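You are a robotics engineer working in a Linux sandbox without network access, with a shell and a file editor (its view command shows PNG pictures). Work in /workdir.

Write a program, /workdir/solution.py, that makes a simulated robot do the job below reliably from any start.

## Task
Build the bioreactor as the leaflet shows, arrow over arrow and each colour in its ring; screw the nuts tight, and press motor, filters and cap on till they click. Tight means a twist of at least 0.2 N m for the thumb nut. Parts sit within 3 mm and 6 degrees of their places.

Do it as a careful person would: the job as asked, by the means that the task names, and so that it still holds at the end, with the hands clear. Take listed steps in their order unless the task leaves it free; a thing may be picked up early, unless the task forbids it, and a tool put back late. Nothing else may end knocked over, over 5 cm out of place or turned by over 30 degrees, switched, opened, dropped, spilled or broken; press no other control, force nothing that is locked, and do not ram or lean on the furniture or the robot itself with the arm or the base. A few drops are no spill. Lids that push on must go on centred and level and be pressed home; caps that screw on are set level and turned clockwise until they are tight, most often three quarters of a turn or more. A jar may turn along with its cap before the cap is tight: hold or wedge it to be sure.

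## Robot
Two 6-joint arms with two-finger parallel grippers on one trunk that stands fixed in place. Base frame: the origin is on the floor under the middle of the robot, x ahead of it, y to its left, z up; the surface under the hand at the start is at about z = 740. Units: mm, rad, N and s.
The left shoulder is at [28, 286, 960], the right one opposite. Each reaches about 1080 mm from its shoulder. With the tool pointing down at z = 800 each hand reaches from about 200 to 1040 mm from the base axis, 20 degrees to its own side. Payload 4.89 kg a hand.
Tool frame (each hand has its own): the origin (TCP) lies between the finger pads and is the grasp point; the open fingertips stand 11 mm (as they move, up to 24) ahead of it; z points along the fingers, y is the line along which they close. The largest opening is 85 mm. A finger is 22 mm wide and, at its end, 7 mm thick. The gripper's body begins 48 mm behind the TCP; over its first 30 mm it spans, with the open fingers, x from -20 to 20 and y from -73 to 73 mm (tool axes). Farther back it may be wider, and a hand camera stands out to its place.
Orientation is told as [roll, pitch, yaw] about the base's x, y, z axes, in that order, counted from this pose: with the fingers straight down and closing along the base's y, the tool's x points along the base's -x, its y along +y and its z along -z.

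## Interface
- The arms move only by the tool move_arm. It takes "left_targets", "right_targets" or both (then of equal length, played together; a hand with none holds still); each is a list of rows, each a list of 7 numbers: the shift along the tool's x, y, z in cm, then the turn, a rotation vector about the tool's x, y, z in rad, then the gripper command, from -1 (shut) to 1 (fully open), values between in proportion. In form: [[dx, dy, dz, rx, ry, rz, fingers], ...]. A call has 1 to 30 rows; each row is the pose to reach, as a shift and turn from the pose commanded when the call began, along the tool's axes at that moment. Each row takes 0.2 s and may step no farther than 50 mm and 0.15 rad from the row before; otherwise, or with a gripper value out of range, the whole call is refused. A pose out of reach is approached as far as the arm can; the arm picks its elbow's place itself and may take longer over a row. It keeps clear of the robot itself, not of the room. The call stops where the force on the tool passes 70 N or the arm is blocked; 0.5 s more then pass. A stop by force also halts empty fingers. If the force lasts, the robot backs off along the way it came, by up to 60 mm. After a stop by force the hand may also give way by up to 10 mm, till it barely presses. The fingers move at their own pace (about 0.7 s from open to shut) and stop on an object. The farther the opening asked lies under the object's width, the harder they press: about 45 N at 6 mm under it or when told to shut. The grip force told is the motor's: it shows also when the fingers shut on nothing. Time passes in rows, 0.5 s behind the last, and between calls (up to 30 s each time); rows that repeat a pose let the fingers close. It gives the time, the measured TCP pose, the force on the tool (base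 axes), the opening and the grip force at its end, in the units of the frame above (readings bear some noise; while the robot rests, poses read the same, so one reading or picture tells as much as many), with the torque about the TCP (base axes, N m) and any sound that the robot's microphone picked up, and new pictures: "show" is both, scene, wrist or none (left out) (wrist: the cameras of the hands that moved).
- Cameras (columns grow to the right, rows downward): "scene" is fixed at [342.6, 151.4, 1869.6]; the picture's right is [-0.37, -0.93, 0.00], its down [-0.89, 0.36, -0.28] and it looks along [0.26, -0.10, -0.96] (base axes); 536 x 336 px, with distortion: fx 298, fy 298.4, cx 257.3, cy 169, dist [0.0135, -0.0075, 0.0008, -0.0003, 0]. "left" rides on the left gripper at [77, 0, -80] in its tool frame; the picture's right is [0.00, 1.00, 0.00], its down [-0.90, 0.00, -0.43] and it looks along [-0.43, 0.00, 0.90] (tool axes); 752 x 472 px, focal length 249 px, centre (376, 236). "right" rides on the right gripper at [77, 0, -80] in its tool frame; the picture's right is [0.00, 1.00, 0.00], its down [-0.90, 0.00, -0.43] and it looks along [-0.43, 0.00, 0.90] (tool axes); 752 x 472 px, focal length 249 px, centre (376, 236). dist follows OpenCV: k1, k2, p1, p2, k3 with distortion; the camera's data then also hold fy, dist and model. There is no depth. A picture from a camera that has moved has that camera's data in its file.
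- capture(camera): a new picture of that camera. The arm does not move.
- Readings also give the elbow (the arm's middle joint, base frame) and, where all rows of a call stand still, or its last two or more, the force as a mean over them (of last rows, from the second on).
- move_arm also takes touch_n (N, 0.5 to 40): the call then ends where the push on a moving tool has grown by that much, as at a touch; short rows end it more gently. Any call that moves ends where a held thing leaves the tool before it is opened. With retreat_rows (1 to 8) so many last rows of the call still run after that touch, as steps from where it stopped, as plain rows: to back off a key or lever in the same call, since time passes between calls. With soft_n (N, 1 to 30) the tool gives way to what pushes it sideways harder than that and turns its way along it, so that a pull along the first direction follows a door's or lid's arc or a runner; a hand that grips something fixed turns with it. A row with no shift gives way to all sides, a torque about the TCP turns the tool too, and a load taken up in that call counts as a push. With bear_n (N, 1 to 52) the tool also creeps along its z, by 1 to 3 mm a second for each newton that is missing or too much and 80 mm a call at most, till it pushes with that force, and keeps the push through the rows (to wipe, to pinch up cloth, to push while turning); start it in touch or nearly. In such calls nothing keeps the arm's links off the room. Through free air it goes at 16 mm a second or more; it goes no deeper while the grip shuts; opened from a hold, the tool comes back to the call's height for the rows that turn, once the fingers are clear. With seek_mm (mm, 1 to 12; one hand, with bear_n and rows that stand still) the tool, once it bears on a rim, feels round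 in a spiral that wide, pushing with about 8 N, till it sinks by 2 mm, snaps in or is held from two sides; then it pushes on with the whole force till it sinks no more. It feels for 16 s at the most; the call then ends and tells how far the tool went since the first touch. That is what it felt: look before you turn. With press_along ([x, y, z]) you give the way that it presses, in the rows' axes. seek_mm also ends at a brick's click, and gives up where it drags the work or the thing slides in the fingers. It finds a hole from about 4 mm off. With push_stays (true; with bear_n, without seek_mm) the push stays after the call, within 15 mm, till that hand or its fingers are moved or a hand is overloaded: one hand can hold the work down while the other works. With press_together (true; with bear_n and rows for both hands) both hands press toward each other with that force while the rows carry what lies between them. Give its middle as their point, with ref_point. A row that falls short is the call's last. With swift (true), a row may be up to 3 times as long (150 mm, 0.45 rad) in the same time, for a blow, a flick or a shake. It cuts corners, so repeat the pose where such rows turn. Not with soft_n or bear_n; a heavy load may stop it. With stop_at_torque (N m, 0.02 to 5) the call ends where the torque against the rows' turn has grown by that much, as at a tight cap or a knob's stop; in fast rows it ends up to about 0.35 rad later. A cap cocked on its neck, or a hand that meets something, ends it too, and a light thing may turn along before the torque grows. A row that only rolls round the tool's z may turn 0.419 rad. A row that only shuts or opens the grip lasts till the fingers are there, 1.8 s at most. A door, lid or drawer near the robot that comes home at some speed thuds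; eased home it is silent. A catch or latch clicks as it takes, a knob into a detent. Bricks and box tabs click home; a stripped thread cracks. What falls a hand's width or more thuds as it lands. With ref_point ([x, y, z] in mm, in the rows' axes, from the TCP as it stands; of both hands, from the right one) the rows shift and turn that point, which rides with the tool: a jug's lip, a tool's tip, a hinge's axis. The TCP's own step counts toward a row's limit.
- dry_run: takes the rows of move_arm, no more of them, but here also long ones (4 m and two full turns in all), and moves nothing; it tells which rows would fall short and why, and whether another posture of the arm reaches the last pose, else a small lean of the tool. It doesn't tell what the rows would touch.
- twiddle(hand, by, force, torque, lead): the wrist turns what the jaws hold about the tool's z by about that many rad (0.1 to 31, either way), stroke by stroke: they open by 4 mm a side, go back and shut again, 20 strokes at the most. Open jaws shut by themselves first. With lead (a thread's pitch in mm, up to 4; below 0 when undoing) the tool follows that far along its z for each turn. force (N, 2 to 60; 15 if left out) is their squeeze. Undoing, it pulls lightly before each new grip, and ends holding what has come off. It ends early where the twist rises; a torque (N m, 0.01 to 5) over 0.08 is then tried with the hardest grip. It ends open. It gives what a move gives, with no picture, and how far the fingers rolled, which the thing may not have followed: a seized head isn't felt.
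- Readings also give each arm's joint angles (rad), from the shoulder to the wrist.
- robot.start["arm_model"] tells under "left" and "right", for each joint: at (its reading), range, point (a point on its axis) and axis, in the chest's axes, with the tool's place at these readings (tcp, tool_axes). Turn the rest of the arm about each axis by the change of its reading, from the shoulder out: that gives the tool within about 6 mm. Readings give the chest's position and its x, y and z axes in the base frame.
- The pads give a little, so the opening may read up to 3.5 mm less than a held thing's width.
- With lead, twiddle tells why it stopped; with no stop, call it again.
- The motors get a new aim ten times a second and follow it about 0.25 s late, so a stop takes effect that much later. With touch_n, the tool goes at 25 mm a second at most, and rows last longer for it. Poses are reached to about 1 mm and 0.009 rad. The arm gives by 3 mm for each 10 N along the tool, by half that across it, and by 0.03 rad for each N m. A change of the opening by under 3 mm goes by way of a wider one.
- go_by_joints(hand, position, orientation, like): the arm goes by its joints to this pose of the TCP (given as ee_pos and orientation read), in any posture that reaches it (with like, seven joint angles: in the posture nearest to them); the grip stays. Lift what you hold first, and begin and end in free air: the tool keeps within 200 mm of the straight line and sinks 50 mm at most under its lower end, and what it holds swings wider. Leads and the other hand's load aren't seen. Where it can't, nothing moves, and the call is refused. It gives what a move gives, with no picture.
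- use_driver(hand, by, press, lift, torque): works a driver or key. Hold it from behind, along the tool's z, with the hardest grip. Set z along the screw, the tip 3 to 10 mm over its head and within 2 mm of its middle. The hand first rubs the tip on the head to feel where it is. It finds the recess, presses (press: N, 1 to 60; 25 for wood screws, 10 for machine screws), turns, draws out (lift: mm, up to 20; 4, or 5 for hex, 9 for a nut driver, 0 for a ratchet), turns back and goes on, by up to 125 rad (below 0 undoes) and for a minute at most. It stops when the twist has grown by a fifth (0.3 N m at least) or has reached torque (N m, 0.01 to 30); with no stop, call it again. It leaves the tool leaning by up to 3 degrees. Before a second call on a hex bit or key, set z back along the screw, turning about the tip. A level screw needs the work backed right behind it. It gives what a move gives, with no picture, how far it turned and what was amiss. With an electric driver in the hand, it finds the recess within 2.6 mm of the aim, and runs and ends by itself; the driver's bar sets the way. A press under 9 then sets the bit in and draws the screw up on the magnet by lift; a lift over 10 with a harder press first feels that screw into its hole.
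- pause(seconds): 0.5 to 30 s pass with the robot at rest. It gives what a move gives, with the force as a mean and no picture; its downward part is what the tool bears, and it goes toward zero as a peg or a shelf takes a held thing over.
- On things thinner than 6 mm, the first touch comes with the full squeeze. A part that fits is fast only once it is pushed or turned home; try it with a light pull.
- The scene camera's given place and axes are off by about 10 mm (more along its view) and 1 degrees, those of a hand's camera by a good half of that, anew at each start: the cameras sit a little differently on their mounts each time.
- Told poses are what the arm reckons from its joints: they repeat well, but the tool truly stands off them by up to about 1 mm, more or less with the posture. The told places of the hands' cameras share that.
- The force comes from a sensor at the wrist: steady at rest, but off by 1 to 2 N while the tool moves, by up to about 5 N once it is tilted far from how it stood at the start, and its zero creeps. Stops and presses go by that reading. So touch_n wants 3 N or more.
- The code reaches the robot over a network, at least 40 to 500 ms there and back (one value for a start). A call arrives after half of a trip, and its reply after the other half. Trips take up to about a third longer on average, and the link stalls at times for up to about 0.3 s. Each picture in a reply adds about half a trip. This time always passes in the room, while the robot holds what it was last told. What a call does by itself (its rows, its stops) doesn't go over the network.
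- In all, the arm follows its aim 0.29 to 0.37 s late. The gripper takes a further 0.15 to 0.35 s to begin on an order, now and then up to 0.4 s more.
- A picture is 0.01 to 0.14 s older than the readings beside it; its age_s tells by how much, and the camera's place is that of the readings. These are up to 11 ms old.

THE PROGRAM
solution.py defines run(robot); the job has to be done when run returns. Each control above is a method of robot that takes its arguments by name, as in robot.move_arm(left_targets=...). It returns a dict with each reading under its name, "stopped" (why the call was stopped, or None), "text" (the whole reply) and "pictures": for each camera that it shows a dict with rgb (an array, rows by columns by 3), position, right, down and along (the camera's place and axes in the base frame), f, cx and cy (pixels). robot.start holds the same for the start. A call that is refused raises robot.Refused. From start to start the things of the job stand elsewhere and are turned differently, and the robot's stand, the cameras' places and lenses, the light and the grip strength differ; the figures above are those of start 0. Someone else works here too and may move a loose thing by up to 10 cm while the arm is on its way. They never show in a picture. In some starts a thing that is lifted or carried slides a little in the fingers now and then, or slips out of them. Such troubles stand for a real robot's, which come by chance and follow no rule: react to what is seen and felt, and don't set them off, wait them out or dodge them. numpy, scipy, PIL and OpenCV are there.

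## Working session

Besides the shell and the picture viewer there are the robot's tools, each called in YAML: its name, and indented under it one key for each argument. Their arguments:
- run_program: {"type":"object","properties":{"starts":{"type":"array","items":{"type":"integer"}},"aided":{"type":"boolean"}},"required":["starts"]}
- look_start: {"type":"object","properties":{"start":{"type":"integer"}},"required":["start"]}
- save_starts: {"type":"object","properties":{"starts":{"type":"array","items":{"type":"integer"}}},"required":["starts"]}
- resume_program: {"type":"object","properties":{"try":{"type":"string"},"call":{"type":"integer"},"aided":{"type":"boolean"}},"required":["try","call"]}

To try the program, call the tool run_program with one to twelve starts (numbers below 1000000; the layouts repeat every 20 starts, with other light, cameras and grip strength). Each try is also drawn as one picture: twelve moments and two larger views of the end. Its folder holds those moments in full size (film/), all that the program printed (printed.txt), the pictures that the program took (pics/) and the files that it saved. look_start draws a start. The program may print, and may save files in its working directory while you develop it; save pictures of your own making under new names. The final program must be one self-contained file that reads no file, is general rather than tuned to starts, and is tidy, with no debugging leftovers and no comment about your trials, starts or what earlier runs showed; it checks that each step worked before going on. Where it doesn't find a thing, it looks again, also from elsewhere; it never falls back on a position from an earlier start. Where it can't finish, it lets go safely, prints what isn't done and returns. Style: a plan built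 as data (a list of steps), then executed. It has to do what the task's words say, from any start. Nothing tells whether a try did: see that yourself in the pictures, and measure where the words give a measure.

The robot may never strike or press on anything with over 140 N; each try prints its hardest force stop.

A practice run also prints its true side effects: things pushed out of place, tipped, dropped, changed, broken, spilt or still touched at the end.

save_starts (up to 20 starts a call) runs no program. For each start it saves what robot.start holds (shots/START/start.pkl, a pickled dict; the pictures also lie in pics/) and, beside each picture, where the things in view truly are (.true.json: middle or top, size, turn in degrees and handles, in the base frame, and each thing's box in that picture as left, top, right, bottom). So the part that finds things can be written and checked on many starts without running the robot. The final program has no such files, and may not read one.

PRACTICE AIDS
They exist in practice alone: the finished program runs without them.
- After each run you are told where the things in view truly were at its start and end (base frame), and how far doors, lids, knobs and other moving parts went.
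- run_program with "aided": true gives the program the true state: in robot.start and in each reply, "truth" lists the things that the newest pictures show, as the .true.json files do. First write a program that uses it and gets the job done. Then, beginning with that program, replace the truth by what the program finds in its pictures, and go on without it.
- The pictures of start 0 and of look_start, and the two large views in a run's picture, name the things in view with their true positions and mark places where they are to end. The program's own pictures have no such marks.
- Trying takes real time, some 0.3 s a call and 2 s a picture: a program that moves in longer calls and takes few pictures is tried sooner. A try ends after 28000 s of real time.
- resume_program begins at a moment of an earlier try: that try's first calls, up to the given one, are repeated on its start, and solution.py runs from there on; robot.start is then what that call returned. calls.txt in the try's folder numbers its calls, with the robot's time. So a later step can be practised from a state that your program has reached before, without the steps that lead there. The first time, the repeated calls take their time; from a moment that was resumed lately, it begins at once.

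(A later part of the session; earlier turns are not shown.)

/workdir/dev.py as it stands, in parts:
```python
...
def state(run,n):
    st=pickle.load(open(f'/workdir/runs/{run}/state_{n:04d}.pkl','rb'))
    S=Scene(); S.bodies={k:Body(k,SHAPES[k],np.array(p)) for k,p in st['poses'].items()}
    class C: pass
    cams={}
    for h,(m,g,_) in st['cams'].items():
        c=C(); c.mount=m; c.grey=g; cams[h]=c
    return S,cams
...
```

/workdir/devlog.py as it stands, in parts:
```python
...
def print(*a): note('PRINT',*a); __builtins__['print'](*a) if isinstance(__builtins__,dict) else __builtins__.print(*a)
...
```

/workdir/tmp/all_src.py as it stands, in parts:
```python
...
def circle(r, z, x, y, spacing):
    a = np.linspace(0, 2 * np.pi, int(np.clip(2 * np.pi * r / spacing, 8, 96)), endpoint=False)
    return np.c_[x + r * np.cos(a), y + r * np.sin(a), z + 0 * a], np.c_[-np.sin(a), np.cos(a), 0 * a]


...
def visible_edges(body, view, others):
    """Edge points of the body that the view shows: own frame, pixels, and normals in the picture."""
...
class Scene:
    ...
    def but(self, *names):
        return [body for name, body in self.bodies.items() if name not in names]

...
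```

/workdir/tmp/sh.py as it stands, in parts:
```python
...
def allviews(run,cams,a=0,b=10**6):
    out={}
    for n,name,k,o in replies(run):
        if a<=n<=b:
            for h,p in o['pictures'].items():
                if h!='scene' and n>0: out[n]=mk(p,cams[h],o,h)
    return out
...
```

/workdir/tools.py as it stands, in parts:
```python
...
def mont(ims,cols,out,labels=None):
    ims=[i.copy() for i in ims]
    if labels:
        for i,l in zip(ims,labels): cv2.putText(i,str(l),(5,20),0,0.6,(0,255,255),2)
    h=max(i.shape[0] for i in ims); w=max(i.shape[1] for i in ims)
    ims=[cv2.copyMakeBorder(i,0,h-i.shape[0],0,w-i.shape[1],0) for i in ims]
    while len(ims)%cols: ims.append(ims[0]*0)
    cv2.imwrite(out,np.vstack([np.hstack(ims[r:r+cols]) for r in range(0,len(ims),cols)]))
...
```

```bash
cd /workdir && cat dev.py tmp/sh.py tmp/v5.py; ls runs/016_start13 | head -80; ./lg 016_start13 "DEV DROP sparger" "step condenser" | grep -v '^#' | cut -c1-200 | head -120
```

```text
import glob,sys,pickle,os
sys.path.insert(0,'/workdir')
import tools as TL
_src=''.join(open(f).read() for f in sorted(glob.glob('/workdir/src/*.py')))
open('/workdir/tmp/all_src.py','w').write(_src)
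exec(compile(_src,'/workdir/tmp/all_src.py','exec'))
np.set_printoptions(precision=2,suppress=True,linewidth=170)
MOUNT=np.eye(4); MOUNT[:3,3]=[77,0,-80]
_a=np.arcsin(0.43); MOUNT[:3,:3]=np.array([[0,1,0],[-np.cos(_a),0,-np.sin(_a)],[-np.sin(_a),0,np.cos(_a)]]).T
def hand_pose(o,h):
    T=shift(*o[h+'_ee_pos']); T[:3,:3]=Rotation.from_euler('xyz',o[h+'_orientation']).as_matrix()@np.diag([-1.,1,-1]); return T
def mk(p,cam,o,h): return View(p,cam,gripper(o[h+'_gripper_width'],hand_pose(o,h)))
def dm(c):
    T=inverse(MOUNT)@c.mount; return np.r_[T[:3,3],1000*rotvec(T)]
def draw(v,bodies,others=(),s=3,box=None,pad=15):
    E=[visible_edges(b,v,others)[1] for b in bodies]
    U=np.vstack(E)
    if box is None:
        if not len(U): return np.zeros((50,50,3),np.uint8)
        lo=np.maximum(U.min(0)-pad,0).astype(int); hi=(U.max(0)+pad).astype(int); box=(*lo,*hi)
    im=v.rgb[box[1]:box[3],box[0]:box[2],::-1]
    if s<0: s=-s/max(im.shape[:2])
    im=cv2.resize((255*(im/255.)**0.8).astype(np.uint8),None,fx=s,fy=s,interpolation=cv2.INTER_CUBIC)
    for u in U:
        q=(u-box[:2]+0.5)*s-0.5; cv2.circle(im,(int(round(q[0])),int(round(q[1]))),1,(255,255,0),-1)
    return im
def show(b): return f"{b.name}: {b.place} yaw {np.degrees(heading(b.pose)):.2f} lean {np.degrees(lean(b.pose)):.2f}"
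def replies(run):
    out=[]
    with open(f'/workdir/runs/{run}/replies.pkl','rb') as f:
        while True:
            try: n,name,k,o=pickle.load(f)
            except EOFError: break
            for p in o['pictures'].values(): p['rgb']=cv2.imdecode(p['rgb'],1)
            out.append((n,name,k,o))
    return out
class Replay:
    """Fake robot that plays back a run's replies."""
    Refused=ValueError
    def __init__(s,run):
        s.R=replies(run); s.start=s.R[0][3]; s.i=0
    def __getattr__(s,name):
        def call(**k):
            s.i+=1; return s.R[s.i][3]
        return call
def state(run,n):
    st=pickle.load(open(f'/workdir/runs/{run}/state_{n:04d}.pkl','rb'))
    S=Scene(); S.bodies={k:Body(k,SHAPES[k],np.array(p)) for k,p in st['poses'].items()}
    class C: pass
    cams={}
    for h,(m,g,_) in st['cams'].items():
        c=C(); c.mount=m; c.grey=g; cams[h]=c
    return S,cams
def viewof(R,n,cams):
    o=[r for r in R if r[0]==n][0][3]; h=[c for c in o['pictures'] if c!='scene'][0]
    return mk(o['pictures'][h],cams[h],o,h)
def poseof(R,n,h): return hand_pose([r for r in R if r[0]==n][0][3],h)
"""shape fitting helpers"""
exec(open('/workdir/dev.py').read())
from scipy.optimize import minimize
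def allviews(run,cams,a=0,b=10**6):
    out={}
    for n,name,k,o in replies(run):
        if a<=n<=b:
            for h,p in o['pictures'].items():
                if h!='scene' and n>0: out[n]=mk(p,cams[h],o,h)
    return out
def score(body,views,others):
    s=0;c=0
    for v in views:
        own,uv,normal=visible_edges(body,v,others)
        if len(own)>5:
            k=contrast(v,uv,normal,np.array([-0.5,0.,0.5])).mean(1)
            s+=np.sqrt(k).mean(); c+=1
    return s/max(c,1)
def shapefit(name,make,p0,pose,views,others,steps=(0.8,0.4,0.2,0.1),free=(0,1)):
    p=np.r_[p0,0,0,0].astype(float); n=len(p0)
    f=lambda p: score(Body(name,make(*p[:n]),shift(*p[n:])@pose),views,others)
    best=f(p)
    for st in steps:
        for it in range(6):
            imp=False
            for k in list(range(n))+[n+j for j in free]:
                for d in (st,-st):
                    q=p.copy(); q[k]+=d; s=f(q)
                    if s>best+1e-5: best,p,imp=s,q,True; break
            if not imp: break
    return p,best,Body(name,make(*p[:n]),shift(*p[n:])@pose)
def sheet(b,views,others,out='tmp/a.png',size=330,cols=4):
    ims=[]
    for v in views:
        U=visible_edges(b,v,others)[1]
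        if len(U)<5: continue
        ims.append(draw(v,[b],others,s=-size,pad=10))
    TL.mont(ims,cols,out)
"""v5 RUN STATE x,y,z size [from to] : nearest raw crops round a point"""
exec(open('/workdir/tmp/sh.py').read())
run,n=sys.argv[1],int(sys.argv[2]); P=np.array(eval(sys.argv[3]),float); size=float(sys.argv[4])
a,b=(int(sys.argv[5]),int(sys.argv[6])) if len(sys.argv)>5 else (0,10**6)
S,cams=state(run,n); V=allviews(run,cams,a,b)
vs=sorted([(np.linalg.norm(v.eye-P),k,v) for k,v in V.items() if v.shows(P[None])[0]],key=first)
ims=[];eyes=[]
for d,k,v in vs:
    if any(np.linalg.norm(v.eye-e)<25 for e in eyes): continue
    eyes.append(v.eye)
    uv=v.pixels(P); r=int(size*v.f/((P-v.eye)@v.pose[:3,2]))+4
    im=cv2.getRectSubPix(np.ascontiguousarray(v.rgb[...,::-1]),(2*r,2*r),tuple(map(float,uv)))
    im=cv2.resize((255*(im/255.)**0.8).astype(np.uint8),(380,380),interpolation=cv2.INTER_CUBIC); cv2.putText(im,f'{k} d{d:.0f}',(5,20),0,0.6,(0,255,255),2); ims.append(im)
    if len(ims)==8: break
TL.mont(ims,4,sys.argv[7] if len(sys.argv)>7 else 'tmp/a.png')
calls.log
calls.txt
film
film.png
pics
printed.txt
replies.pkl
solution.py
state_0013.pkl
state_0025.pkl
state_0036.pkl
state_0047.pkl
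state_0059.pkl
state_0068.pkl
state_0081.pkl
state_0093.pkl
state_0102.pkl
state_0116.pkl
state_0127.pkl
state_0139.pkl
state_0148.pkl
state_0162.pkl
state_0174.pkl
state_0185.pkl
state_0194.pkl
state_0207.pkl
state_0221.pkl
state_0233.pkl
state_0245.pkl
state_0257.pkl
state_0268.pkl
state_0276.pkl
state_0294.pkl
state_0297.pkl
state_0315.pkl
state_0318.pkl
state_0349.pkl
state_0352.pkl
state_0392.pkl
state_0395.pkl
state_0406.pkl
state_0414.pkl
state_0454.pkl
state_0465.pkl
state_0480.pkl
state_0488.pkl
state_0501.pkl
 >> DEV DROP sparger 6 21
 >> PRINT sparger: the sparger was dropped for practice
 >> STATE 276 survey cpu 126 wall 1076
 >> locate sparger [(0.11), (0.15)] [ 766.3 -531.3 764. ] 0
 >> search sparger 0.64 [ 968. -553.8 739. ] 87
 >> close [(0.64), (0.55)] [ 968.4 -554.6 744.4] 87
 >> STATE 294 sparger cpu 135 wall 1148
 >> relay sparger right 29.9 pitch 96 Grip(z=(96.33333333333333), width=15.8, depth=6, side=0.0, roll=0.0, flats=36) [[-1.0, 0.0, 0.05], [599.14, -561.91, 744.01]]
 >> refit sparger 0.48 [0.06 0.25 0.27] -3.1446
 >> refit sparger 0.0 [0.05 0.04 0.26] -3.1448
 >> PRINT sparger: the sparger is not where it was
 >> STATE 297 survey cpu 144 wall 1172
 >> locate sparger [(0.11), (0.15)] [ 764.6 -531.2 764. ] 0
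 >> search sparger 0.62 [ 968.2 -551.9 741.4] 85
 >> close [(0.63), (0.51)] [ 968.2 -554.8 743.7] 87
 >> STATE 315 sparger cpu 153 wall 1241
 >> relay sparger right 28.2 pitch 96 Grip(z=(96.33333333333333), width=15.8, depth=6, side=0.0, roll=0.0, flats=36) [[-1.0, 0.0, 0.05], [599.12, -561.91, 743.54]]
 >> refit sparger 0.59 [-0.03 0.81 -1.76] -3.1396
 >> refit sparger 0.0 [-0.07 0.84 -2.49] -3.1388
 >> PRINT sparger: the sparger is not where it was
 >> STATE 318 survey cpu 160 wall 1262
 >> locate sparger [(0.1), (0.15)] [ 764.5 -530.5 764. ] 0
 >> search sparger 0.28 [ 949.4 -546.2 747. ] 56
 >> search sparger 0.0 None None
 >> locate sparger [(0.18), (0.15)] [760.1 -67.5 779.7] 0
 >> search sparger 0.59 [ 967.2 -554. 736. ] 82
 >> close [(0.63), (0.51)] [ 968.4 -553.8 742.2] 86
 >> STATE 349 sparger cpu 175 wall 1382
 >> relay sparger right 25.8 pitch 96 Grip(z=(96.33333333333333), width=15.8, depth=6, side=0.0, roll=0.0, flats=36) [[-1.0, 0.0, 0.07], [599.05, -561.91, 742.99]]
 >> refit sparger 0.68 [-0.06 0.18 -0.31] -3.1304
 >> refit sparger 0.0 [-0.03 0.05 -0.06] -3.1305
 >> PRINT sparger: the sparger is not where it was
 >> STATE 352 survey cpu 183 wall 1404
 >> locate sparger [(0.11), (0.15)] [ 764.2 -531. 764. ] 0
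 >> search sparger 0.48 [ 955.2 -548.4 758.3] 76
 >> close [(0.23), (0.03)] [ 938.6 -518.1 836. ] 141
 >> search sparger 0.39 [ 902.6 -506.7 844.1] 162
 >> close [0.0, (0.17)] [ 900.7 -507.1 842.5] 162
 >> locate sparger [(0.21), (0.15)] [760.2 -67.4 780.5] 1
 >> search sparger 0.65 [ 967.3 -553.7 736.6] 83
 >> close [(0.65), (0.53)] [ 968.1 -554.6 743.5] 87
 >> STATE 392 sparger cpu 201 wall 1563
 >> relay sparger right 28.1 pitch 96 Grip(z=(96.33333333333333), width=15.8, depth=6, side=0.0, roll=0.0, flats=36) [[-1.0, 0.0, 0.05], [599.12, -561.91, 743.53]]
 >> refit sparger 0.42 [0.12 0.07 0.4 ] -3.1412
 >> refit sparger 0.0 [ 0.06 -0. 0.39] -3.1412
 >> PRINT sparger: the sparger is not where it was
 >> PRINT DEV GAVE UP sparger
 >> STATE 395 condenser cpu 209 wall 1587
```

```bash
cd /workdir && ./lg 016_start13 "STATE 294" "STATE 297" -v; cat > tmp/w1.py <<'E'
exec(open('/workdir/tmp/sh.py').read())
S,cams=state('016_start13',294); V=allviews('016_start13',cams,294,297)
print(V.keys())
ims=[]
for k,v in V.items():
    im=np.ascontiguousarray(v.rgb[...,::-1]); 
    for u in visible_edges(S['sparger'],v,[])[1]: cv2.circle(im,tuple(u.round().astype(int)),1,(255,255,0),-1)
    for u in visible_edges(S['rack'],v,[])[1]: cv2.circle(im,tuple(u.round().astype(int)),1,(0,255,255),-1)
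    print(k,v.eye,len(visible_edges(S['sparger'],v,S.but('sparger'))[0]))
    ims.append(im)
TL.mont(ims,2,'tmp/a.png')
E
python3 tmp/w1.py
```

```text
 >> STATE 294 sparger cpu 135 wall 1148
 >> relay sparger right 29.9 pitch 96 Grip(z=(96.33333333333333), width=15.8, depth=6, side=0.0, roll=0.0, flats=36) [[-1.0, 0.0, 0.05], [599.14, -561.91, 744.01]]
#295 r P n=27 [-2.2,2.15,3.39,-0.18,0.07,2.34,-0.35] -> t=1034.3 p=[884.2,-529.2,813.5] o=[0.0,0.152,-0.291] F=[-0.6,-0.8,0.4] Tz=0.0 w=28.0 g=0.0
 >> refit sparger 0.48 [0.06 0.25 0.27] -3.1446
#296 r P touch_n=5 n=10 [-0.7,-0.02,4.5,0,0,0,-0.35] -> t=1037.6 p=[884.0,-529.4,767.8] o=[0.0,0.152,-0.291] F=[-0.4,-0.7,0.3] Tz=0.0 w=28.0 g=0.2
 >> refit sparger 0.0 [0.05 0.04 0.26] -3.1448
 >> PRINT sparger: the sparger is not where it was
#297 r P n=6 [0.83,0,-5.44,0,0,0,-0.35] -> t=1040.0 p=[884.0,-529.2,822.9] o=[0.0,0.148,-0.284] F=[-0.6,-0.5,0.1] Tz=-0.02 w=28.4 g=0.0
dict_keys([294, 295, 296, 297])
294 [ 951.91 -609.25  936.54] 126
295 [ 820.29 -510.77  912.95] 83
296 [ 820.09 -510.97  867.25] 0
297 [ 819.58 -511.11  922.09] 86
```

View /workdir/tmp/a.png

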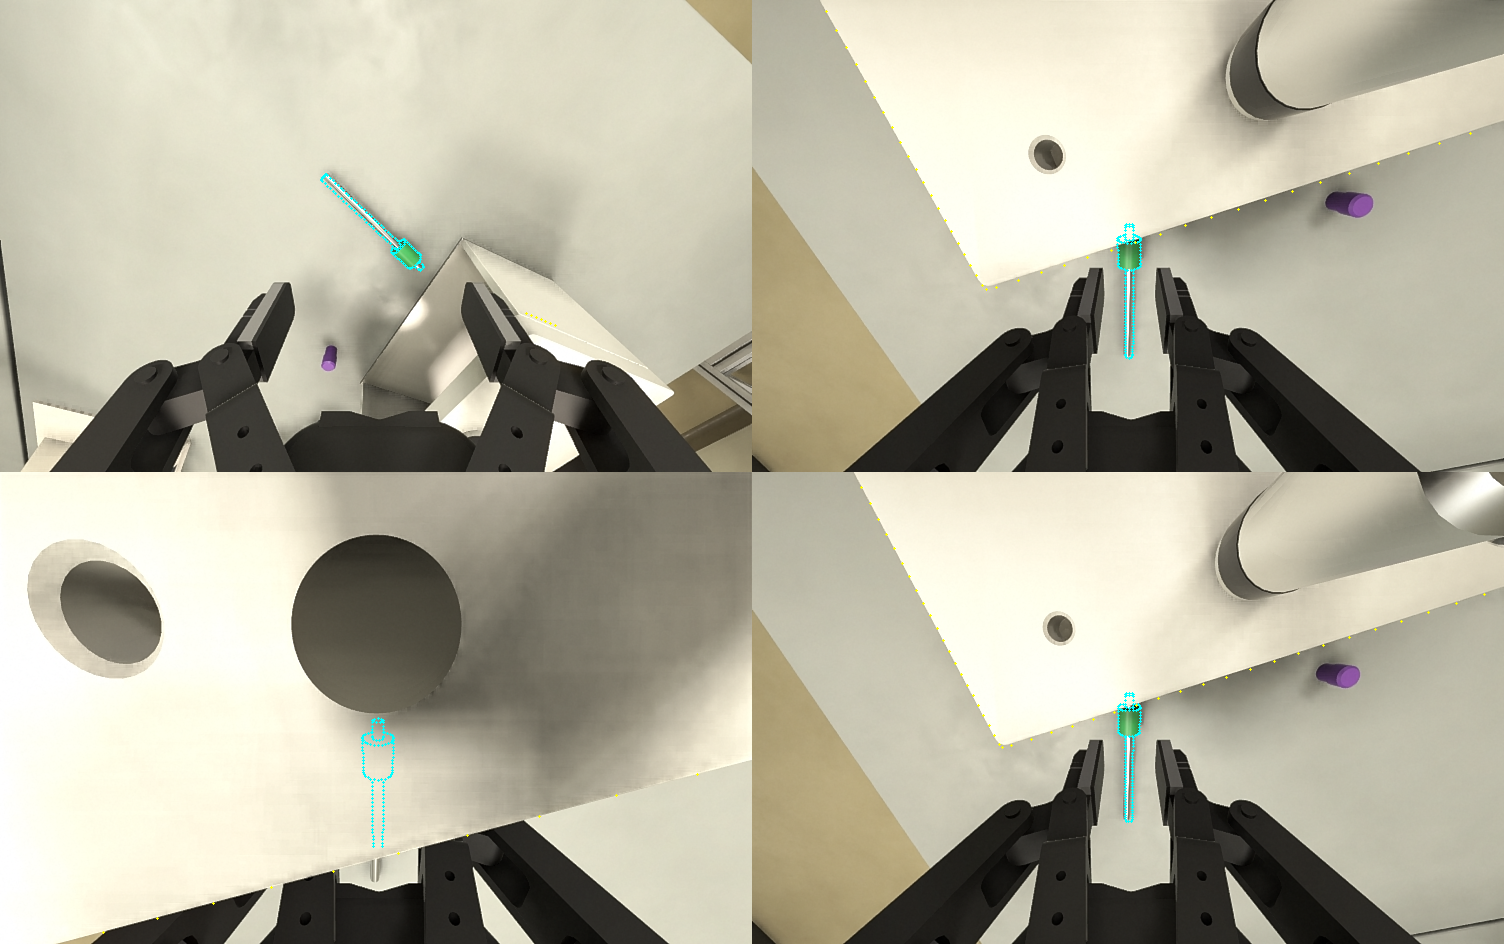

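```bash
cd /workdir && ./lg 016_start12 | grep -v '^#' | grep -v 'refit\|in hand\|lowered\|STATE' | cut -c1-170 | head -130
```

```text
 >> locate stand [(0.72)] [609.5 -55. 740. ] 0
 >> locate rack [(0.81)] [ 668.9 -352.9 740. ] 0
 >> locate leaflet [(0.51)] [774. 144.1 740. ] 0
 >> locate head plate [(0.05), (0.69)] [668.8 227.7 740. ] 0
 >> locate strip [(0.82)] [ 468.8 -376.6 740. ] 0
 >> locate vessel [(0.29), (0.77)] [477.5 352.3 740. ] 0
 >> locate gasket [(0.78)] [476.4 159.2 740. ] 0
 >> locate stirrer [(0.62)] [ 789.1 -427.8 740. ] 0
 >> locate temperature probe [(0.92)] [ 642.8 -375.7 768. ] 0
 >> locate oxygen probe [(0.97)] [ 647.4 -325.9 768. ] 0
 >> locate acidity probe [(1.0)] [ 652.2 -276.1 768. ] 0
 >> locate condenser [(0.82)] [ 690.9 -375. 832. ] 0
 >> locate sampling pipe [(0.87)] [ 685.9 -430.1 776. ] 0
 >> locate sparger [(0.9)] [ 638.1 -425.6 764. ] 0
 >> locate green bottle [(0.11), (0.61)] [ 709. -503.7 740. ] 0
 >> locate yellow bottle [(0.18), (0.67)] [ 477.6 -195.7 740. ] 0
 >> locate blue bottle [(0.18), (0.64)] [468.4 -42.8 740. ] 0
 >> locate motor [(0.68)] [ 522.5 -596.4 740. ] 0
 >> locate nut 1 [(0.77)] [ 750.7 -120.8 740. ] 0
 >> locate nut 2 [(0.8)] [ 417.5 -234. 740. ] 0
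 >> locate nut 3 [(0.84)] [ 479.5 -135.8 740. ] 0
 >> locate cap [(0.6)] [ 572.9 -349.2 740. ] 0
 >> locate exhaust filter [(0.71)] [ 535.7 -511.3 740. ] 0
 >> locate air filter [(0.34)] [ 504.8 -337.1 740. ] 0
 >> search air filter 0.75 [ 497.2 -340.6 763.5] 139
 >> close [(0.74), (0.66)] [ 496.9 -340.4 764.8] 139
 >> step yellow bottle right 2.1 pitch 0
 >> DEV DROP yellow bottle 2 14
 >> PRINT yellow bottle: the yellow bottle was dropped for practice
 >> locate yellow bottle [(0.19), (0.7)] [ 477.4 -195.5 740. ] 0
 >> step yellow bottle right 2.1 pitch 0
 >> step green bottle right 2.5 pitch 0
 >> step blue bottle right 2.3 pitch 0
 >> step vessel left 1.7 pitch 14
 >> step gasket right 10.6 pitch 0
 >> step head plate left 2.4 pitch 0
 >> step nut 1 right 5.8 pitch 0
 >> DEV DROP nut 1 6 22
 >> PRINT nut 1: the nut 1 was dropped for practice
 >> locate nut 1 [(0.03), (0.77)] [ 751.8 -120.3 740. ] 0
 >> step nut 1 right 5.7 pitch 0
 >> step nut 2 left 4.5 pitch 0
 >> step nut 3 right 4.9 pitch 0
 >> step stirrer right 4.3 pitch 0
 >> step temperature probe right 7.7 pitch 0
 >> DEV DROP temperature probe 4 16
 >> PRINT temperature probe: the temperature probe was dropped for practice
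 >> locate temperature probe [(0.23), (0.92)] [ 643.6 -376.4 768. ] 0
 >> step temperature probe right 7.7 pitch 0
 >> step oxygen probe right 10.0 pitch 0
 >> step acidity probe right 10.0 pitch 0
 >> step sampling pipe right 15.0 pitch 0
 >> step sparger right 13.5 pitch 0
 >> step condenser right 3.2 pitch 0
 >> step motor right 1.5 pitch 0
 >> step cap right 13.1 pitch 6
 >> DEV DROP cap 9 31
 >> PRINT cap: the cap was dropped for practice
 >> locate cap [(0.12), (0.62)] [ 578.2 -327.5 740. ] 0
 >> step cap right 13.2 pitch 6
 >> relay air filter right 34.3 pitch 96 Grip(z=(15.899999999999999), width=28, depth=6, side=0.0, roll=0.0, flats=36) [[-0.93, 0.0, 0.36], [581.74, 183.6, 748.49]]
 >> PRINT air filter: the air filter had to be set down first
 >> locate air filter [(0.1), (0.12)] [1125.6 -549.7 740. ] 0
 >> search air filter 0.73 [581.1 183.1 744.9] 54
 >> close [(0.52), (0.45)] [581.6 183.4 744.9] 56
 >> step air filter right 12.9 pitch 12
 >> step exhaust filter right 3.8 pitch 0
 >> PRINT The bioreactor is built.
 >> END wall 1436
```

```bash
cd /workdir && ./lg 016_start13 | grep -v '^#' | grep -v 'refit\|in hand\|lowered\|STATE' | cut -c1-170 | sed -n '26,140p' | grep -v sparger; cat runs/016_start13/printed.txt | tail -20
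```

```text
 >> step green bottle right 2.0 pitch 0
 >> step blue bottle right 2.3 pitch 0
 >> step vessel left 1.8 pitch 14
 >> step gasket right 10.6 pitch 0
 >> DEV DROP gasket 3 17
 >> PRINT gasket: the gasket was dropped for practice
 >> locate gasket [(0.05), (0.83)] [611.3 62. 740. ] 0
 >> step gasket right 10.6 pitch 0
 >> step head plate left 4.6 pitch 0
 >> DEV DROP head plate 3 21
 >> PRINT head plate: the head plate was dropped for practice
 >> locate head plate [(0.12), (0.67)] [785.7 198.5 740. ] 0
 >> step head plate left 4.6 pitch 0
 >> step nut 1 right 5.8 pitch 0
 >> step nut 2 left 6.6 pitch 0
 >> DEV DROP nut 2 2 11
 >> PRINT nut 2: the nut 2 was dropped for practice
 >> locate nut 2 [(0.04), (0.71)] [718.1 37.1 740. ] 0
 >> step nut 2 left 6.6 pitch 0
 >> sought [ 0.77 0.33 -0.25]
 >> step nut 3 left 7.7 pitch 6
 >> step stirrer right 4.4 pitch 0
 >> DEV DROP stirrer 2 14
 >> PRINT stirrer: the stirrer was dropped for practice
 >> locate stirrer [(0.05), (0.64)] [ 627.3 -274.8 740. ] 0
 >> step stirrer right 4.4 pitch 0
 >> step temperature probe right 7.9 pitch 0
 >> step oxygen probe right 10.3 pitch 0
 >> step acidity probe right 10.5 pitch 0
 >> step sampling pipe right 14.5 pitch 0
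 >> close [(0.64), (0.55)] [ 968.4 -554.6 744.4] 87
 >> close [(0.63), (0.51)] [ 968.2 -554.8 743.7] 87
 >> close [(0.63), (0.51)] [ 968.4 -553.8 742.2] 86
 >> close [(0.23), (0.03)] [ 938.6 -518.1 836. ] 141
 >> close [0.0, (0.17)] [ 900.7 -507.1 842.5] 162
 >> close [(0.65), (0.53)] [ 968.1 -554.6 743.5] 87
 >> step condenser right 2.8 pitch 0
 >> step motor right 1.6 pitch 0
 >> DEV DROP motor 3 16
 >> PRINT motor: the motor was dropped for practice
 >> locate motor [(0.04), (0.64)] [ 559.8 -241.4 740. ] 0
 >> close [0.0, (0.39)] [ 968.4 -554.1 742.3] 88
 >> close [(0.14), -0.08] [ 846.3 -540.3 859.3] 156
 >> close [(0.53), (0.16)] [ 967.7 -556.9 758.4] 96
 >> step motor right 1.6 pitch 0
 >> step cap right 13.9 pitch 6
 >> step exhaust filter right 4.8 pitch 0
 >> DEV DROP exhaust filter 4 14
 >> PRINT exhaust filter: the exhaust filter was dropped for practice
 >> locate exhaust filter [(0.21), (0.69)] [ 895.6 -190.4 740. ] 0
 >> step exhaust filter right 5.2 pitch 0
 >> PRINT The bioreactor is built.
 >> END wall 2060

gasket: the gasket was dropped for practice
head plate: the head plate was dropped for practice
nut 2: the nut 2 was dropped for practice
stirrer: the stirrer was dropped for practice
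sparger: the sparger was dropped for practice
sparger: the sparger is not where it was
sparger: the sparger is not where it was
sparger: the sparger is not where it was
sparger: the sparger is not where it was
DEV GAVE UP sparger
motor: the motor was dropped for practice
exhaust filter: the exhaust filter was dropped for practice
The bioreactor is built.
```

```bash
cd /workdir && ./lg 016_start4 "stance nut 1" "step nut 3" | cut -c1-220 | head -70
```

```text
 >> stance nut 1 left 2.3 pitch 0
#137 l P -> t=460.6 p=[768.7,75.9,920.7] o=[-0.002,0.002,-0.143] F=[-0.3,0.0,-0.1] Tz=-0.03 w=35.5 g=0.0
 >> refit head plate 0.68 [ 0.15 -0.25 -0. ] 0.0001
#138 l touch_n=5 -> t=462.6 p=[769.2,75.3,897.3] o=[-0.002,0.002,-0.143] F=[-0.5,-0.6,-0.6] Tz=-0.03 w=35.5 g=0.0
#139 l -> t=464.4 p=[769.8,76.2,897.6] o=[0.004,0.004,-0.141] F=[-2.3,2.3,-0.2] Tz=0.0 w=26.5 g=5.6
#140 l stop_at_torque=0.14 bear_n=3 -> t=467.7 p=[769.9,76.4,896.6] o=[-0.004,-0.003,3.14] F=[-0.2,3.6,0.2] Tz=-0.06 w=26.1 g=3.3 STOP=8 the held thing left the tool
#141 l -> t=469.1 p=[769.4,75.0,896.6] o=[-0.007,-0.004,3.14] F=[0.1,0.0,0.0] Tz=-0.05 w=34.7 g=0.1
#142 l -> t=473.3 p=[769.6,75.7,897.7] o=[0.004,-0.002,2.66] F=[-0.5,-0.4,-0.3] Tz=-0.04 w=34.7 g=0.1
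#143 l -> t=474.9 p=[769.6,75.7,897.6] o=[0.004,-0.002,2.658] F=[-0.5,0.0,0.2] Tz=-0.05 w=26.1 g=3.4
#144 l stop_at_torque=0.17 -> t=477.6 p=[769.7,76.0,897.7] o=[-0.003,0.007,-0.361] F=[0.1,1.2,0.4] Tz=-0.06 w=26.9 g=3.0 STOP=10 the held thing left the tool
 >> run down 6.0216515736683185
#145 l -> t=479.0 p=[769.7,76.0,898.9] o=[-0.003,0.005,-0.352] F=[-0.3,-0.6,0.3] Tz=-0.03 w=33.1 g=0.0
#146 l P -> t=481.0 p=[769.6,75.4,953.3] o=[-0.003,0.005,-0.352] F=[-0.3,-0.1,-0.2] Tz=-0.05 w=33.1 g=0.0
 >> STATE 146 nut 2 cpu 80 wall 550
 >> step nut 2 right 4.5 pitch 0
#148 r P -> t=493.6 p=[533.5,42.6,811.8] o=[0.002,0.005,0.523] F=[0.5,-0.3,1.6] Tz=0.03 w=39.4 g=0.0
 >> refit nut 2 0.79 [ 0.32 -0.24 -0. ] 0.5236
#149 r P touch_n=5 -> t=496.3 p=[533.4,43.0,768.8] o=[0.002,-0.003,0.523] F=[1.1,-0.6,1.5] Tz=0.01 w=39.4 g=0.1
 >> refit nut 2 0.56 [-0.14 -0.27 -0. ] 0.5236
#150 r -> t=498.0 p=[533.4,43.0,769.0] o=[0.002,-0.003,0.523] F=[1.4,-0.4,2.3] Tz=0.01 w=26.1 g=20.7
#151 r -> t=499.4 p=[533.2,43.0,794.6] o=[0.002,-0.003,0.523] F=[0.3,-0.7,0.8] Tz=-0.01 w=26.1 g=20.5
#152 r P -> t=503.0 p=[694.5,-27.8,922.5] o=[-0.005,-0.005,0.384] F=[0.2,-0.2,0.8] Tz=0.01 w=26.1 g=21.1
 >> in hand | 0.11 [-0. -0. -0.] [-0. 0. 0.] | 0.54 [-0. -0. -1.8] [-0. 0. 0.] | 0.50 [-0.1 -0. -1.6] [ 1. 16. -1.]
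 >> refit head plate 0.67 [-0.74 0.43 -0. ] -0.0035
#153 r P -> t=505.0 p=[694.2,-26.9,910.7] o=[0.004,-0.004,0.373] F=[0.3,-1.4,1.7] Tz=0.01 w=26.1 g=20.9
 >> in hand | 0.65 [-0. -0. -0.] [-0. 0. 0.] | 0.60 [-0. -0. 0.] [-0. 0. 0.] | 0.54 [ 0.3 -0. -0.1] [ 0. 31. 0.]
 >> refit head plate 0.6 [ 0.2 -0.26 -0. ] 0.0044
#154 r touch_n=5 -> t=506.8 p=[693.5,-27.7,908.7] o=[-0.005,-0.005,0.373] F=[0.4,-0.5,2.0] Tz=0.0 w=26.1 g=20.5
#155 r touch_n=5 -> t=508.0 p=[694.2,-28.2,905.5] o=[0.004,-0.003,0.382] F=[0.7,-0.9,1.6] Tz=0.03 w=26.1 g=20.6
#156 r touch_n=5 -> t=510.0 p=[693.5,-26.9,902.7] o=[0.004,-0.002,0.382] F=[0.6,-0.8,1.2] Tz=0.01 w=26.1 g=20.9 STOP=7 touch
 >> lowered [-0.58 0.77 4.71] [0.003 0.003 0.003]
#157 r bear_n=8 seek_mm=3 -> t=516.5 p=[693.3,-27.4,897.7] o=[0.0,-0.009,0.373] F=[1.9,0.2,2.0] Tz=-0.02 w=26.1 g=21.0 STOP=1 it sank and bears again, or is held from two sides ['the right tool went since the first touch
 >> sought [-0.78 0.27 -0.29]
#158 r -> t=517.9 p=[693.3,-27.4,897.6] o=[0.0,-0.009,0.375] F=[0.8,-0.4,1.5] Tz=0.01 w=32.4 g=0.1
#159 r P -> t=519.8 p=[693.1,-27.4,952.4] o=[0.0,-0.009,0.375] F=[0.1,-0.8,0.1] Tz=-0.01 w=32.4 g=0.0
 >> refit head plate 0.71 [ 0.15 -0.06 -0. ] 0.008
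 >> refit nut 2 0.84 [-0.85 0.76 -0. ] 0.0
 >> STATE 159 nut 2 cpu 83 wall 599
 >> stance nut 2 right 2.1 pitch 0
#160 r P -> t=524.8 p=[694.0,-28.2,919.8] o=[-0.002,-0.002,0.04] F=[1.1,-0.7,1.5] Tz=0.01 w=35.5 g=0.0
 >> refit head plate 0.72 [-0.16 0.26 -0. ] -0.0023
#161 r touch_n=5 -> t=526.7 p=[694.3,-28.1,898.7] o=[-0.002,-0.002,0.04] F=[0.3,0.4,1.6] Tz=0.01 w=35.5 g=0.1
#162 r -> t=528.3 p=[694.4,-27.4,899.0] o=[0.002,-0.004,0.031] F=[1.7,2.3,3.3] Tz=0.0 w=26.9 g=7.6
#163 r stop_at_torque=0.14 bear_n=3 -> t=530.9 p=[692.3,-28.2,898.7] o=[-0.007,-0.002,-2.466] F=[-3.1,-0.5,1.8] Tz=0.04 w=26.9 g=7.5
#164 r -> t=532.3 p=[694.0,-28.6,898.2] o=[-0.002,0.002,-2.466] F=[0.0,-0.6,0.9] Tz=0.02 w=35.1 g=0.1
#165 r -> t=536.5 p=[693.9,-28.4,898.3] o=[0.003,-0.002,-3.14] F=[0.1,-0.5,1.3] Tz=0.02 w=35.5 g=0.0
#166 r -> t=538.1 p=[693.9,-27.5,898.3] o=[0.0,-0.002,3.141] F=[-0.8,1.7,3.6] Tz=0.02 w=26.1 g=5.5
#167 r stop_at_torque=0.12 bear_n=3 -> t=542.8 p=[693.5,-26.9,897.4] o=[-0.007,-0.003,-2.365] F=[-1.2,1.8,3.3] Tz=0.05 w=26.1 g=5.8
#168 r -> t=544.2 p=[694.2,-27.9,896.0] o=[-0.005,-0.003,-2.365] F=[0.9,-0.6,1.8] Tz=0.0 w=34.7 g=0.0
#169 r -> t=548.2 p=[694.4,-28.0,898.5] o=[0.002,-0.002,-3.044] F=[0.4,-0.8,0.8] Tz=0.0 w=34.7 g=0.0
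#170 r -> t=549.8 p=[694.2,-27.2,898.6] o=[-0.004,0.0,-3.046] F=[1.6,3.0,1.6] Tz=-0.01 w=26.9 g=8.2
#171 r stop_at_torque=0.15 -> t=553.8 p=[694.2,-27.0,897.6] o=[-0.007,0.0,-2.567] F=[1.7,3.7,1.4] Tz=0.02 w=26.9 g=8.1
#172 r -> t=556.0 p=[694.2,-26.9,897.6] o=[-0.005,-0.002,-2.571] F=[0.1,0.3,1.0] Tz=-0.01 w=35.1 g=0.0
#173 r -> t=560.3 p=[694.0,-28.2,898.7] o=[0.004,-0.004,-3.04] F=[1.2,-0.4,0.6] Tz=0.02 w=35.1 g=0.1
#174 r -> t=562.2 p=[693.9,-27.3,899.0] o=[0.002,-0.004,-3.042] F=[-0.5,1.7,1.8] Tz=0.0 w=26.9 g=5.3
#175 r stop_at_torque=0.14 -> t=566.2 p=[693.2,-27.5,898.2] o=[-0.002,0.0,-2.569] F=[-0.6,2.0,1.4] Tz=0.03 w=26.9 g=5.4
#176 r -> t=567.6 p=[693.7,-28.0,899.4] o=[0.0,0.0,-2.56] F=[0.3,0.0,1.8] Tz=0.01 w=35.1 g=0.1
#177 r -> t=571.9 p=[694.0,-27.9,898.0] o=[0.0,0.0,-3.046] F=[0.3,-1.0,1.9] Tz=0.01 w=35.1 g=0.1
#178 r -> t=573.7 p=[694.1,-27.5,897.7] o=[-0.002,-0.002,-3.047] F=[-1.1,2.0,1.5] Tz=0.02 w=26.5 g=6.5
#179 r stop_at_torque=0.12 -> t=578.0 p=[693.4,-27.6,896.8] o=[-0.005,-0.002,-2.566] F=[-0.7,2.0,1.1] Tz=0.04 w=26.1 g=5.5
#180 r -> t=579.4 p=[694.0,-28.3,898.1] o=[-0.005,-0.002,-2.566] F=[0.7,0.0,1.6] Tz=0.01 w=34.7 g=0.1
#181 r -> t=583.7 p=[694.0,-28.6,897.5] o=[-0.001,-0.005,-3.04] F=[0.6,-0.9,1.0] Tz=0.01 w=34.7 g=0.0
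#182 r -> t=585.3 p=[694.2,-27.3,897.6] o=[-0.003,-0.005,-3.044] F=[0.5,1.8,1.2] Tz=-0.02 w=26.1 g=3.8
#183 r stop_at_torque=0.16 -> t=589.3 p=[693.0,-27.7,897.1] o=[-0.003,-0.004,-2.568] F=[-0.9,2.3,1.1] Tz=0.03 w=26.1 g=5.7
#184 r -> t=590.5 p=[694.2,-28.6,897.8] o=[-0.003,-0.004,-2.568] F=[0.6,-0.9,0.8] Tz=0.01 w=34.7 g=0.1
#185 r -> t=593.4 p=[694.1,-28.5,897.7] o=[0.002,0.0,0.412] F=[0.4,-0.7,1.5] Tz=-0.01 w=34.7 g=0.1
#186 r -> t=594.9 p=[693.6,-27.6,898.0] o=[0.006,0.0,0.413] F=[-0.9,1.9,1.4] Tz=-0.02 w=26.9 g=8.2
#187 r stop_at_torque=0.16 -> t=597.2 p=[693.0,-27.9,897.4] o=[-0.006,-0.002,-2.363] F=[-3.5,0.4,2.3] Tz=0.05 w=26.9 g=8.1
 >> run down 33.99949439106431
#188 r -> t=599.0 p=[692.9,-27.9,897.4] o=[-0.006,-0.002,-2.365] F=[0.4,-0.6,1.4] Tz=0.02 w=33.5 g=0.0
```

```bash
cd /workdir && ./lg 016_start3 "stance nut 1" "step nut 2" | cut -c1-200 | head -30;  ./lg 016_start3 | grep "tightened\|run down\|stance"; ./lg 016_start4 | grep "tightened\|run down\|stance"
```

```text
 >> stance nut 1 left 10.9 pitch 12
#110 l P -> t=351.4 p=[897.2,22.5,922.2] o=[-0.002,-0.206,-0.41] F=[0.4,0.0,0.0] Tz=0.01 w=34.7 g=0.0
 >> refit head plate 0.68 [-0.23 -0.14 -0. ] 0.0006
#111 l touch_n=5 -> t=353.2 p=[897.3,22.6,899.4] o=[0.004,-0.213,-0.419] F=[-0.1,-0.6,0.8] Tz=0.04 w=34.7 g=0.0
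#112 l ref_point=[ 2.91 -0.47 30.48] -> t=355.7 p=[896.6,19.0,900.4] o=[0.0,-0.209,0.484] F=[-0.2,-0.9,-0.2] Tz=0.03 w=34.7 g=0.0
#113 l -> t=357.0 p=[896.6,19.2,900.5] o=[0.0,-0.211,0.482] F=[0.2,-0.7,-0.5] Tz=0.0 w=26.5 g=6.3
#114 l stop_at_torque=0.14 bear_n=3 ref_point=[ 2.53 -0.35 31.68] -> t=360.8 p=[899.2,24.2,898.7] o=[-0.005,-0.213,-1.323] F=[-1.4,-4.3,2.5] Tz=0.04 w=25.8 g=5.8
#115 l -> t=363.1 p=[899.2,24.3,898.7] o=[-0.005,-0.215,-1.323] F=[-0.1,0.6,0.8] Tz=0.01 w=34.7 g=0.1
#116 l ref_point=[ 2.74 0.5 29.81] -> t=366.7 p=[898.5,19.8,900.0] o=[0.0,-0.218,0.481] F=[-0.1,0.1,-0.7] Tz=0.01 w=34.7 g=0.0
#117 l -> t=367.6 p=[896.2,18.5,899.4] o=[0.0,-0.218,0.48] F=[0.8,-0.5,-0.2] Tz=0.04 w=34.7 g=0.0
#118 l -> t=368.9 p=[896.1,18.8,899.5] o=[0.002,-0.218,0.48] F=[0.0,1.0,-0.3] Tz=0.02 w=26.9 g=7.6
#119 l stop_at_torque=0.12 bear_n=3 ref_point=[ 1.93 -0.28 30.82] -> t=372.5 p=[899.0,24.6,897.9] o=[-0.007,-0.222,-1.32] F=[-0.9,-1.5,3.2] Tz=-0.02 w=26.9 g=7.2
#120 l -> t=374.3 p=[899.0,24.6,897.8] o=[-0.007,-0.222,-1.323] F=[0.2,0.4,0.8] Tz=0.0 w=35.4 g=0.0
#121 l ref_point=[ 2.42 0.68 28.98] -> t=377.9 p=[897.9,19.3,899.2] o=[-0.009,-0.225,0.485] F=[0.9,-0.9,0.0] Tz=0.05 w=35.4 g=0.0
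#122 l -> t=379.2 p=[897.8,19.8,899.4] o=[-0.007,-0.225,0.484] F=[0.2,0.7,0.0] Tz=0.04 w=26.9 g=6.8
#123 l stop_at_torque=0.1 bear_n=3 ref_point=[ 4.04 -0.12 30.27] -> t=382.6 p=[899.5,23.0,898.3] o=[-0.005,-0.229,-1.319] F=[-0.6,-2.0,3.7] Tz=0.01 w=26.9 g=6.5
#124 l -> t=383.9 p=[899.8,23.9,897.2] o=[-0.005,-0.229,-1.319] F=[0.6,0.0,0.5] Tz=-0.02 w=35.7 g=0.1
#125 l ref_point=[ 3.34 -0. 28.19] -> t=387.5 p=[897.7,18.3,900.2] o=[-0.002,-0.23,0.484] F=[0.1,-0.7,-0.2] Tz=0.04 w=35.7 g=0.0
#126 l -> t=388.9 p=[897.5,19.4,900.1] o=[0.004,-0.23,0.482] F=[-2.0,2.1,0.5] Tz=0.01 w=26.5 g=5.1
#127 l stop_at_torque=0.13 bear_n=3 ref_point=[ 3.91 -0.23 31.03] -> t=393.2 p=[899.3,23.2,897.9] o=[0.0,-0.237,-1.318] F=[-0.1,-1.6,1.9] Tz=0.0 w=25.8 g=4.7
#128 l -> t=394.5 p=[900.1,23.2,897.0] o=[0.005,-0.232,-1.318] F=[0.5,0.3,0.2] Tz=0.0 w=34.7 g=0.0
#129 l ref_point=[ 4.11 -0.4 27.81] -> t=396.4 p=[898.8,22.6,900.3] o=[0.0,-0.232,-0.74] F=[0.1,0.0,0.5] Tz=0.01 w=34.7 g=0.0
#130 l -> t=397.4 p=[897.2,23.6,899.1] o=[0.005,-0.213,-0.742] F=[0.0,0.1,-0.2] Tz=0.0 w=34.7 g=0.0
#131 l -> t=398.7 p=[897.0,23.3,899.2] o=[0.005,-0.213,-0.744] F=[-0.7,-1.7,0.3] Tz=-0.01 w=25.8 g=5.7
#132 l stop_at_torque=0.15 bear_n=3 ref_point=[ 2.26 0.35 30.42] -> t=400.2 p=[898.4,24.2,899.4] o=[0.002,-0.217,-1.222] F=[-2.3,-1.9,3.8] Tz=0.01 w=25.8 g=5.5
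#133 l -> t=401.9 p=[898.4,24.1,899.4] o=[0.002,-0.217,-1.22] F=[-0.3,0.6,0.1] Tz=0.01 w=34.7 g=0.1
#134 l ref_point=[ 2.85 0.73 30.51] -> t=405.6 p=[897.7,19.3,897.4] o=[0.005,-0.22,0.476] F=[0.3,-0.8,-0.8] Tz=0.04 w=34.7 g=0.1
#135 l -> t=407.0 p=[897.6,19.4,897.5] o=[0.005,-0.22,0.476] F=[0.8,-0.3,-0.4] Tz=0.02 w=26.9 g=7.6
#136 l stop_at_torque=0.12 ref_point=[ 3.12 -0.19 28.51] -> t=410.4 p=[899.3,22.9,897.4] o=[-0.002,-0.22,-1.316] F=[-1.5,-2.6,1.5] Tz=0.01 w=25.8 g=6.1
#137 l -> t=411.7 p=[899.8,23.7,897.4] o=[-0.002,-0.22,-1.318] F=[0.0,0.5,0.3] Tz=0.01 w=34.7 g=0.1
 >> stance nut 1 left 10.9 pitch 12
 >> run down 34.058179160996694
 >> stance nut 2 left 2.4 pitch 0
 >> run down 33.9916193645399
 >> stance nut 3 right 2.5 pitch 0
 >> run down 34.00925012070587
 >> stance nut 3 right 2.5 pitch 0
 >> tightened nut 3 6.218211466743339 True
 >> stance nut 2 left 2.4 pitch 0
 >> tightened nut 2 5.000788124530243 True
 >> stance nut 1 left 10.9 pitch 12
 >> tightened nut 1 7.839474051489249 True
 >> stance nut 3 right 2.5 pitch 0
 >> tightened nut 3 0.1 True
 >> stance nut 2 left 2.4 pitch 0
 >> tightened nut 2 0.1 True
 >> stance nut 1 left 2.3 pitch 0
 >> run down 6.0216515736683185
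 >> stance nut 2 right 2.1 pitch 0
 >> run down 33.99949439106431
 >> stance nut 3 right 2.5 pitch 0
 >> run down 15.436582681446808
 >> stance nut 3 right 2.5 pitch 0
 >> tightened nut 3 25.616366067133754 True
 >> stance nut 2 right 2.1 pitch 0
 >> tightened nut 2 3.962169282657613 True
 >> stance nut 1 left 2.3 pitch 0
 >> tightened nut 1 33.83718582068669 True
 >> stance nut 3 right 2.5 pitch 0
 >> tightened nut 3 0.29431831898439276 True
 >> stance nut 2 right 2.1 pitch 0
 >> tightened nut 2 2.7603323456076096 True
 >> stance nut 1 left 2.3 pitch 0
 >> tightened nut 1 5.031967043834296 True
 >> stance nut 3 right 2.5 pitch 0
 >> tightened nut 3 0.29321251130888815 True
 >> stance nut 2 right 2.1 pitch 0
 >> tightened nut 2 0.21474167659271853 True
```

```bash
cd /workdir && ./lg 016_start4 "run down 15.4" "step stirrer" | grep -v "refit" | grep "stop_at\|>>" | cut -c1-220 | head -70; cat runs/016_start4/printed.txt
```

```text
 >> run down 15.436582681446808
 >> STATE 220 nuts cpu 99 wall 927
 >> stance nut 3 right 2.5 pitch 0
#225 r stop_at_torque=0.28 bear_n=3 -> t=700.0 p=[809.3,-44.1,897.4] o=[0.0,0.003,-0.306] F=[-3.6,-1.5,3.9] Tz=0.04 w=26.9 g=20.7
#229 r stop_at_torque=0.27 bear_n=3 -> t=713.8 p=[809.0,-43.9,896.8] o=[-0.005,0.002,-0.282] F=[-4.2,1.2,2.5] Tz=0.03 w=26.1 g=20.5
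#233 r stop_at_torque=0.29 bear_n=3 -> t=727.2 p=[808.9,-44.0,897.1] o=[0.002,0.002,-0.267] F=[-3.6,0.7,2.4] Tz=0.04 w=26.9 g=21.1
#237 r stop_at_torque=0.3 bear_n=3 -> t=740.4 p=[809.0,-44.1,897.5] o=[0.0,0.003,-0.242] F=[-4.2,-1.3,1.2] Tz=0.03 w=26.9 g=20.4
#241 r stop_at_torque=0.28 bear_n=3 -> t=754.0 p=[809.5,-44.2,897.3] o=[0.0,0.004,-0.323] F=[-3.7,-1.2,2.4] Tz=0.06 w=26.5 g=21.1
#245 r stop_at_torque=0.3 bear_n=3 -> t=767.3 p=[809.1,-44.2,896.6] o=[0.002,0.004,-0.302] F=[-4.8,1.4,3.6] Tz=0.03 w=26.9 g=20.5
#249 r stop_at_torque=0.3 bear_n=3 -> t=781.7 p=[810.0,-44.5,897.4] o=[0.0,0.002,-0.28] F=[-3.3,-0.3,2.4] Tz=0.19 w=26.1 g=20.7
#253 r stop_at_torque=0.3 bear_n=3 -> t=793.9 p=[810.3,-45.3,896.9] o=[0.004,0.002,1.967] F=[0.7,-0.4,1.4] Tz=-0.11 w=26.5 g=20.3 STOP=11 the torque grew by the amount asked
 >> tightened nut 3 25.616366067133754 True
 >> stance nut 2 right 2.1 pitch 0
#259 r stop_at_torque=0.28 bear_n=3 -> t=815.4 p=[693.2,-27.6,897.4] o=[-0.004,-0.005,-2.562] F=[-3.5,-1.0,3.8] Tz=0.11 w=26.1 g=20.6
#263 r stop_at_torque=0.33 bear_n=3 -> t=827.7 p=[693.9,-28.8,897.1] o=[0.01,0.0,1.884] F=[0.4,0.0,1.3] Tz=-0.09 w=26.5 g=20.4 STOP=13 the torque grew by the amount asked
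 >> tightened nut 2 3.962169282657613 True
 >> stance nut 1 left 2.3 pitch 0
#270 l stop_at_torque=0.31 bear_n=3 -> t=853.8 p=[766.8,76.5,897.2] o=[0.002,-0.007,3.14] F=[-4.6,2.0,4.8] Tz=-0.01 w=26.5 g=20.8
#274 l stop_at_torque=0.32 bear_n=3 -> t=868.8 p=[767.5,77.0,895.3] o=[-0.005,0.007,-0.824] F=[-5.4,2.2,2.1] Tz=-0.01 w=26.5 g=20.5
#278 l stop_at_torque=0.33 bear_n=3 -> t=882.4 p=[767.4,77.2,896.7] o=[0.0,0.009,-0.902] F=[-6.6,4.0,3.4] Tz=0.01 w=26.9 g=20.8
#282 l stop_at_torque=0.32 bear_n=3 -> t=896.0 p=[767.3,77.3,896.4] o=[-0.005,0.009,-0.879] F=[-6.7,3.2,2.7] Tz=0.01 w=26.9 g=21.4
#286 l stop_at_torque=0.32 bear_n=3 -> t=909.3 p=[766.9,77.3,895.9] o=[-0.002,0.011,-0.862] F=[-6.7,4.1,2.5] Tz=-0.01 w=26.1 g=20.4
#290 l stop_at_torque=0.32 bear_n=3 -> t=922.5 p=[767.0,77.2,896.3] o=[-0.002,0.007,-0.841] F=[-7.2,3.9,2.6] Tz=0.0 w=26.9 g=21.5
#294 l stop_at_torque=0.33 bear_n=3 -> t=936.0 p=[767.3,77.4,896.4] o=[-0.003,0.005,-0.819] F=[-7.0,3.9,2.6] Tz=-0.04 w=26.9 g=20.9
#298 l stop_at_torque=0.32 bear_n=3 -> t=949.7 p=[767.1,77.3,896.1] o=[-0.002,0.004,-0.899] F=[-6.3,3.2,2.4] Tz=0.0 w=26.5 g=20.0
#302 l stop_at_torque=0.33 bear_n=3 -> t=963.3 p=[767.6,77.1,896.2] o=[-0.002,0.007,-0.883] F=[-5.0,1.7,2.7] Tz=-0.06 w=26.9 g=20.4
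#306 l stop_at_torque=0.33 bear_n=3 -> t=978.8 p=[768.8,76.1,894.5] o=[0.0,0.002,-0.403] F=[0.0,0.7,-0.1] Tz=-0.11 w=26.5 g=21.1 STOP=27 the torque grew by the amount asked
 >> tightened nut 1 33.83718582068669 True
 >> stance nut 3 right 2.5 pitch 0
#314 r stop_at_torque=0.32 bear_n=3 -> t=1004.4 p=[810.5,-44.6,897.3] o=[-0.005,-0.007,2.887] F=[1.8,0.1,1.7] Tz=-0.09 w=26.5 g=20.7 STOP=4 the torque grew by the amount asked
 >> tightened nut 3 0.29431831898439276 True
 >> stance nut 2 right 2.1 pitch 0
#321 r stop_at_torque=0.3 bear_n=3 -> t=1027.8 p=[692.9,-27.8,896.2] o=[-0.004,-0.005,-2.468] F=[-2.0,0.4,2.0] Tz=0.24 w=26.9 g=20.8
#325 r stop_at_torque=0.26 bear_n=3 -> t=1037.3 p=[694.1,-27.7,897.9] o=[-0.005,-0.003,2.965] F=[0.3,-1.0,1.5] Tz=-0.11 w=26.5 g=20.8 STOP=3 the torque grew by the amount asked
 >> tightened nut 2 2.7603323456076096 True
 >> stance nut 1 left 2.3 pitch 0
#333 l stop_at_torque=0.33 bear_n=3 -> t=1067.9 p=[768.7,76.5,892.8] o=[-0.002,0.0,-3.138] F=[0.4,2.0,2.2] Tz=0.23 w=26.9 g=21.2
#337 l stop_at_torque=0.32 bear_n=3 -> t=1081.5 p=[768.0,76.8,893.9] o=[0.002,0.0,0.616] F=[-0.1,-0.5,0.1] Tz=-0.15 w=26.5 g=21.2 STOP=19 the torque grew by the amount asked
 >> tightened nut 1 5.031967043834296 True
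 >> stance nut 3 right 2.5 pitch 0
#345 r stop_at_torque=0.29 bear_n=3 -> t=1106.3 p=[810.5,-44.6,898.1] o=[-0.009,-0.003,2.88] F=[1.7,0.0,1.7] Tz=-0.1 w=26.5 g=20.8 STOP=4 the torque grew by the amount asked
 >> tightened nut 3 0.29321251130888815 True
 >> stance nut 2 right 2.1 pitch 0
#352 r stop_at_torque=0.29 bear_n=3 -> t=1124.8 p=[693.9,-27.5,897.9] o=[0.0,-0.002,-0.192] F=[1.4,-1.0,3.2] Tz=-0.09 w=26.5 g=20.5 STOP=3 the torque grew by the amount asked
 >> tightened nut 2 0.21474167659271853 True
 >> STATE 354 stirrer cpu 140 wall 1969
vessel: the vessel slipped
nut 1: the nut 1 is not where it was
The bioreactor is built.
```

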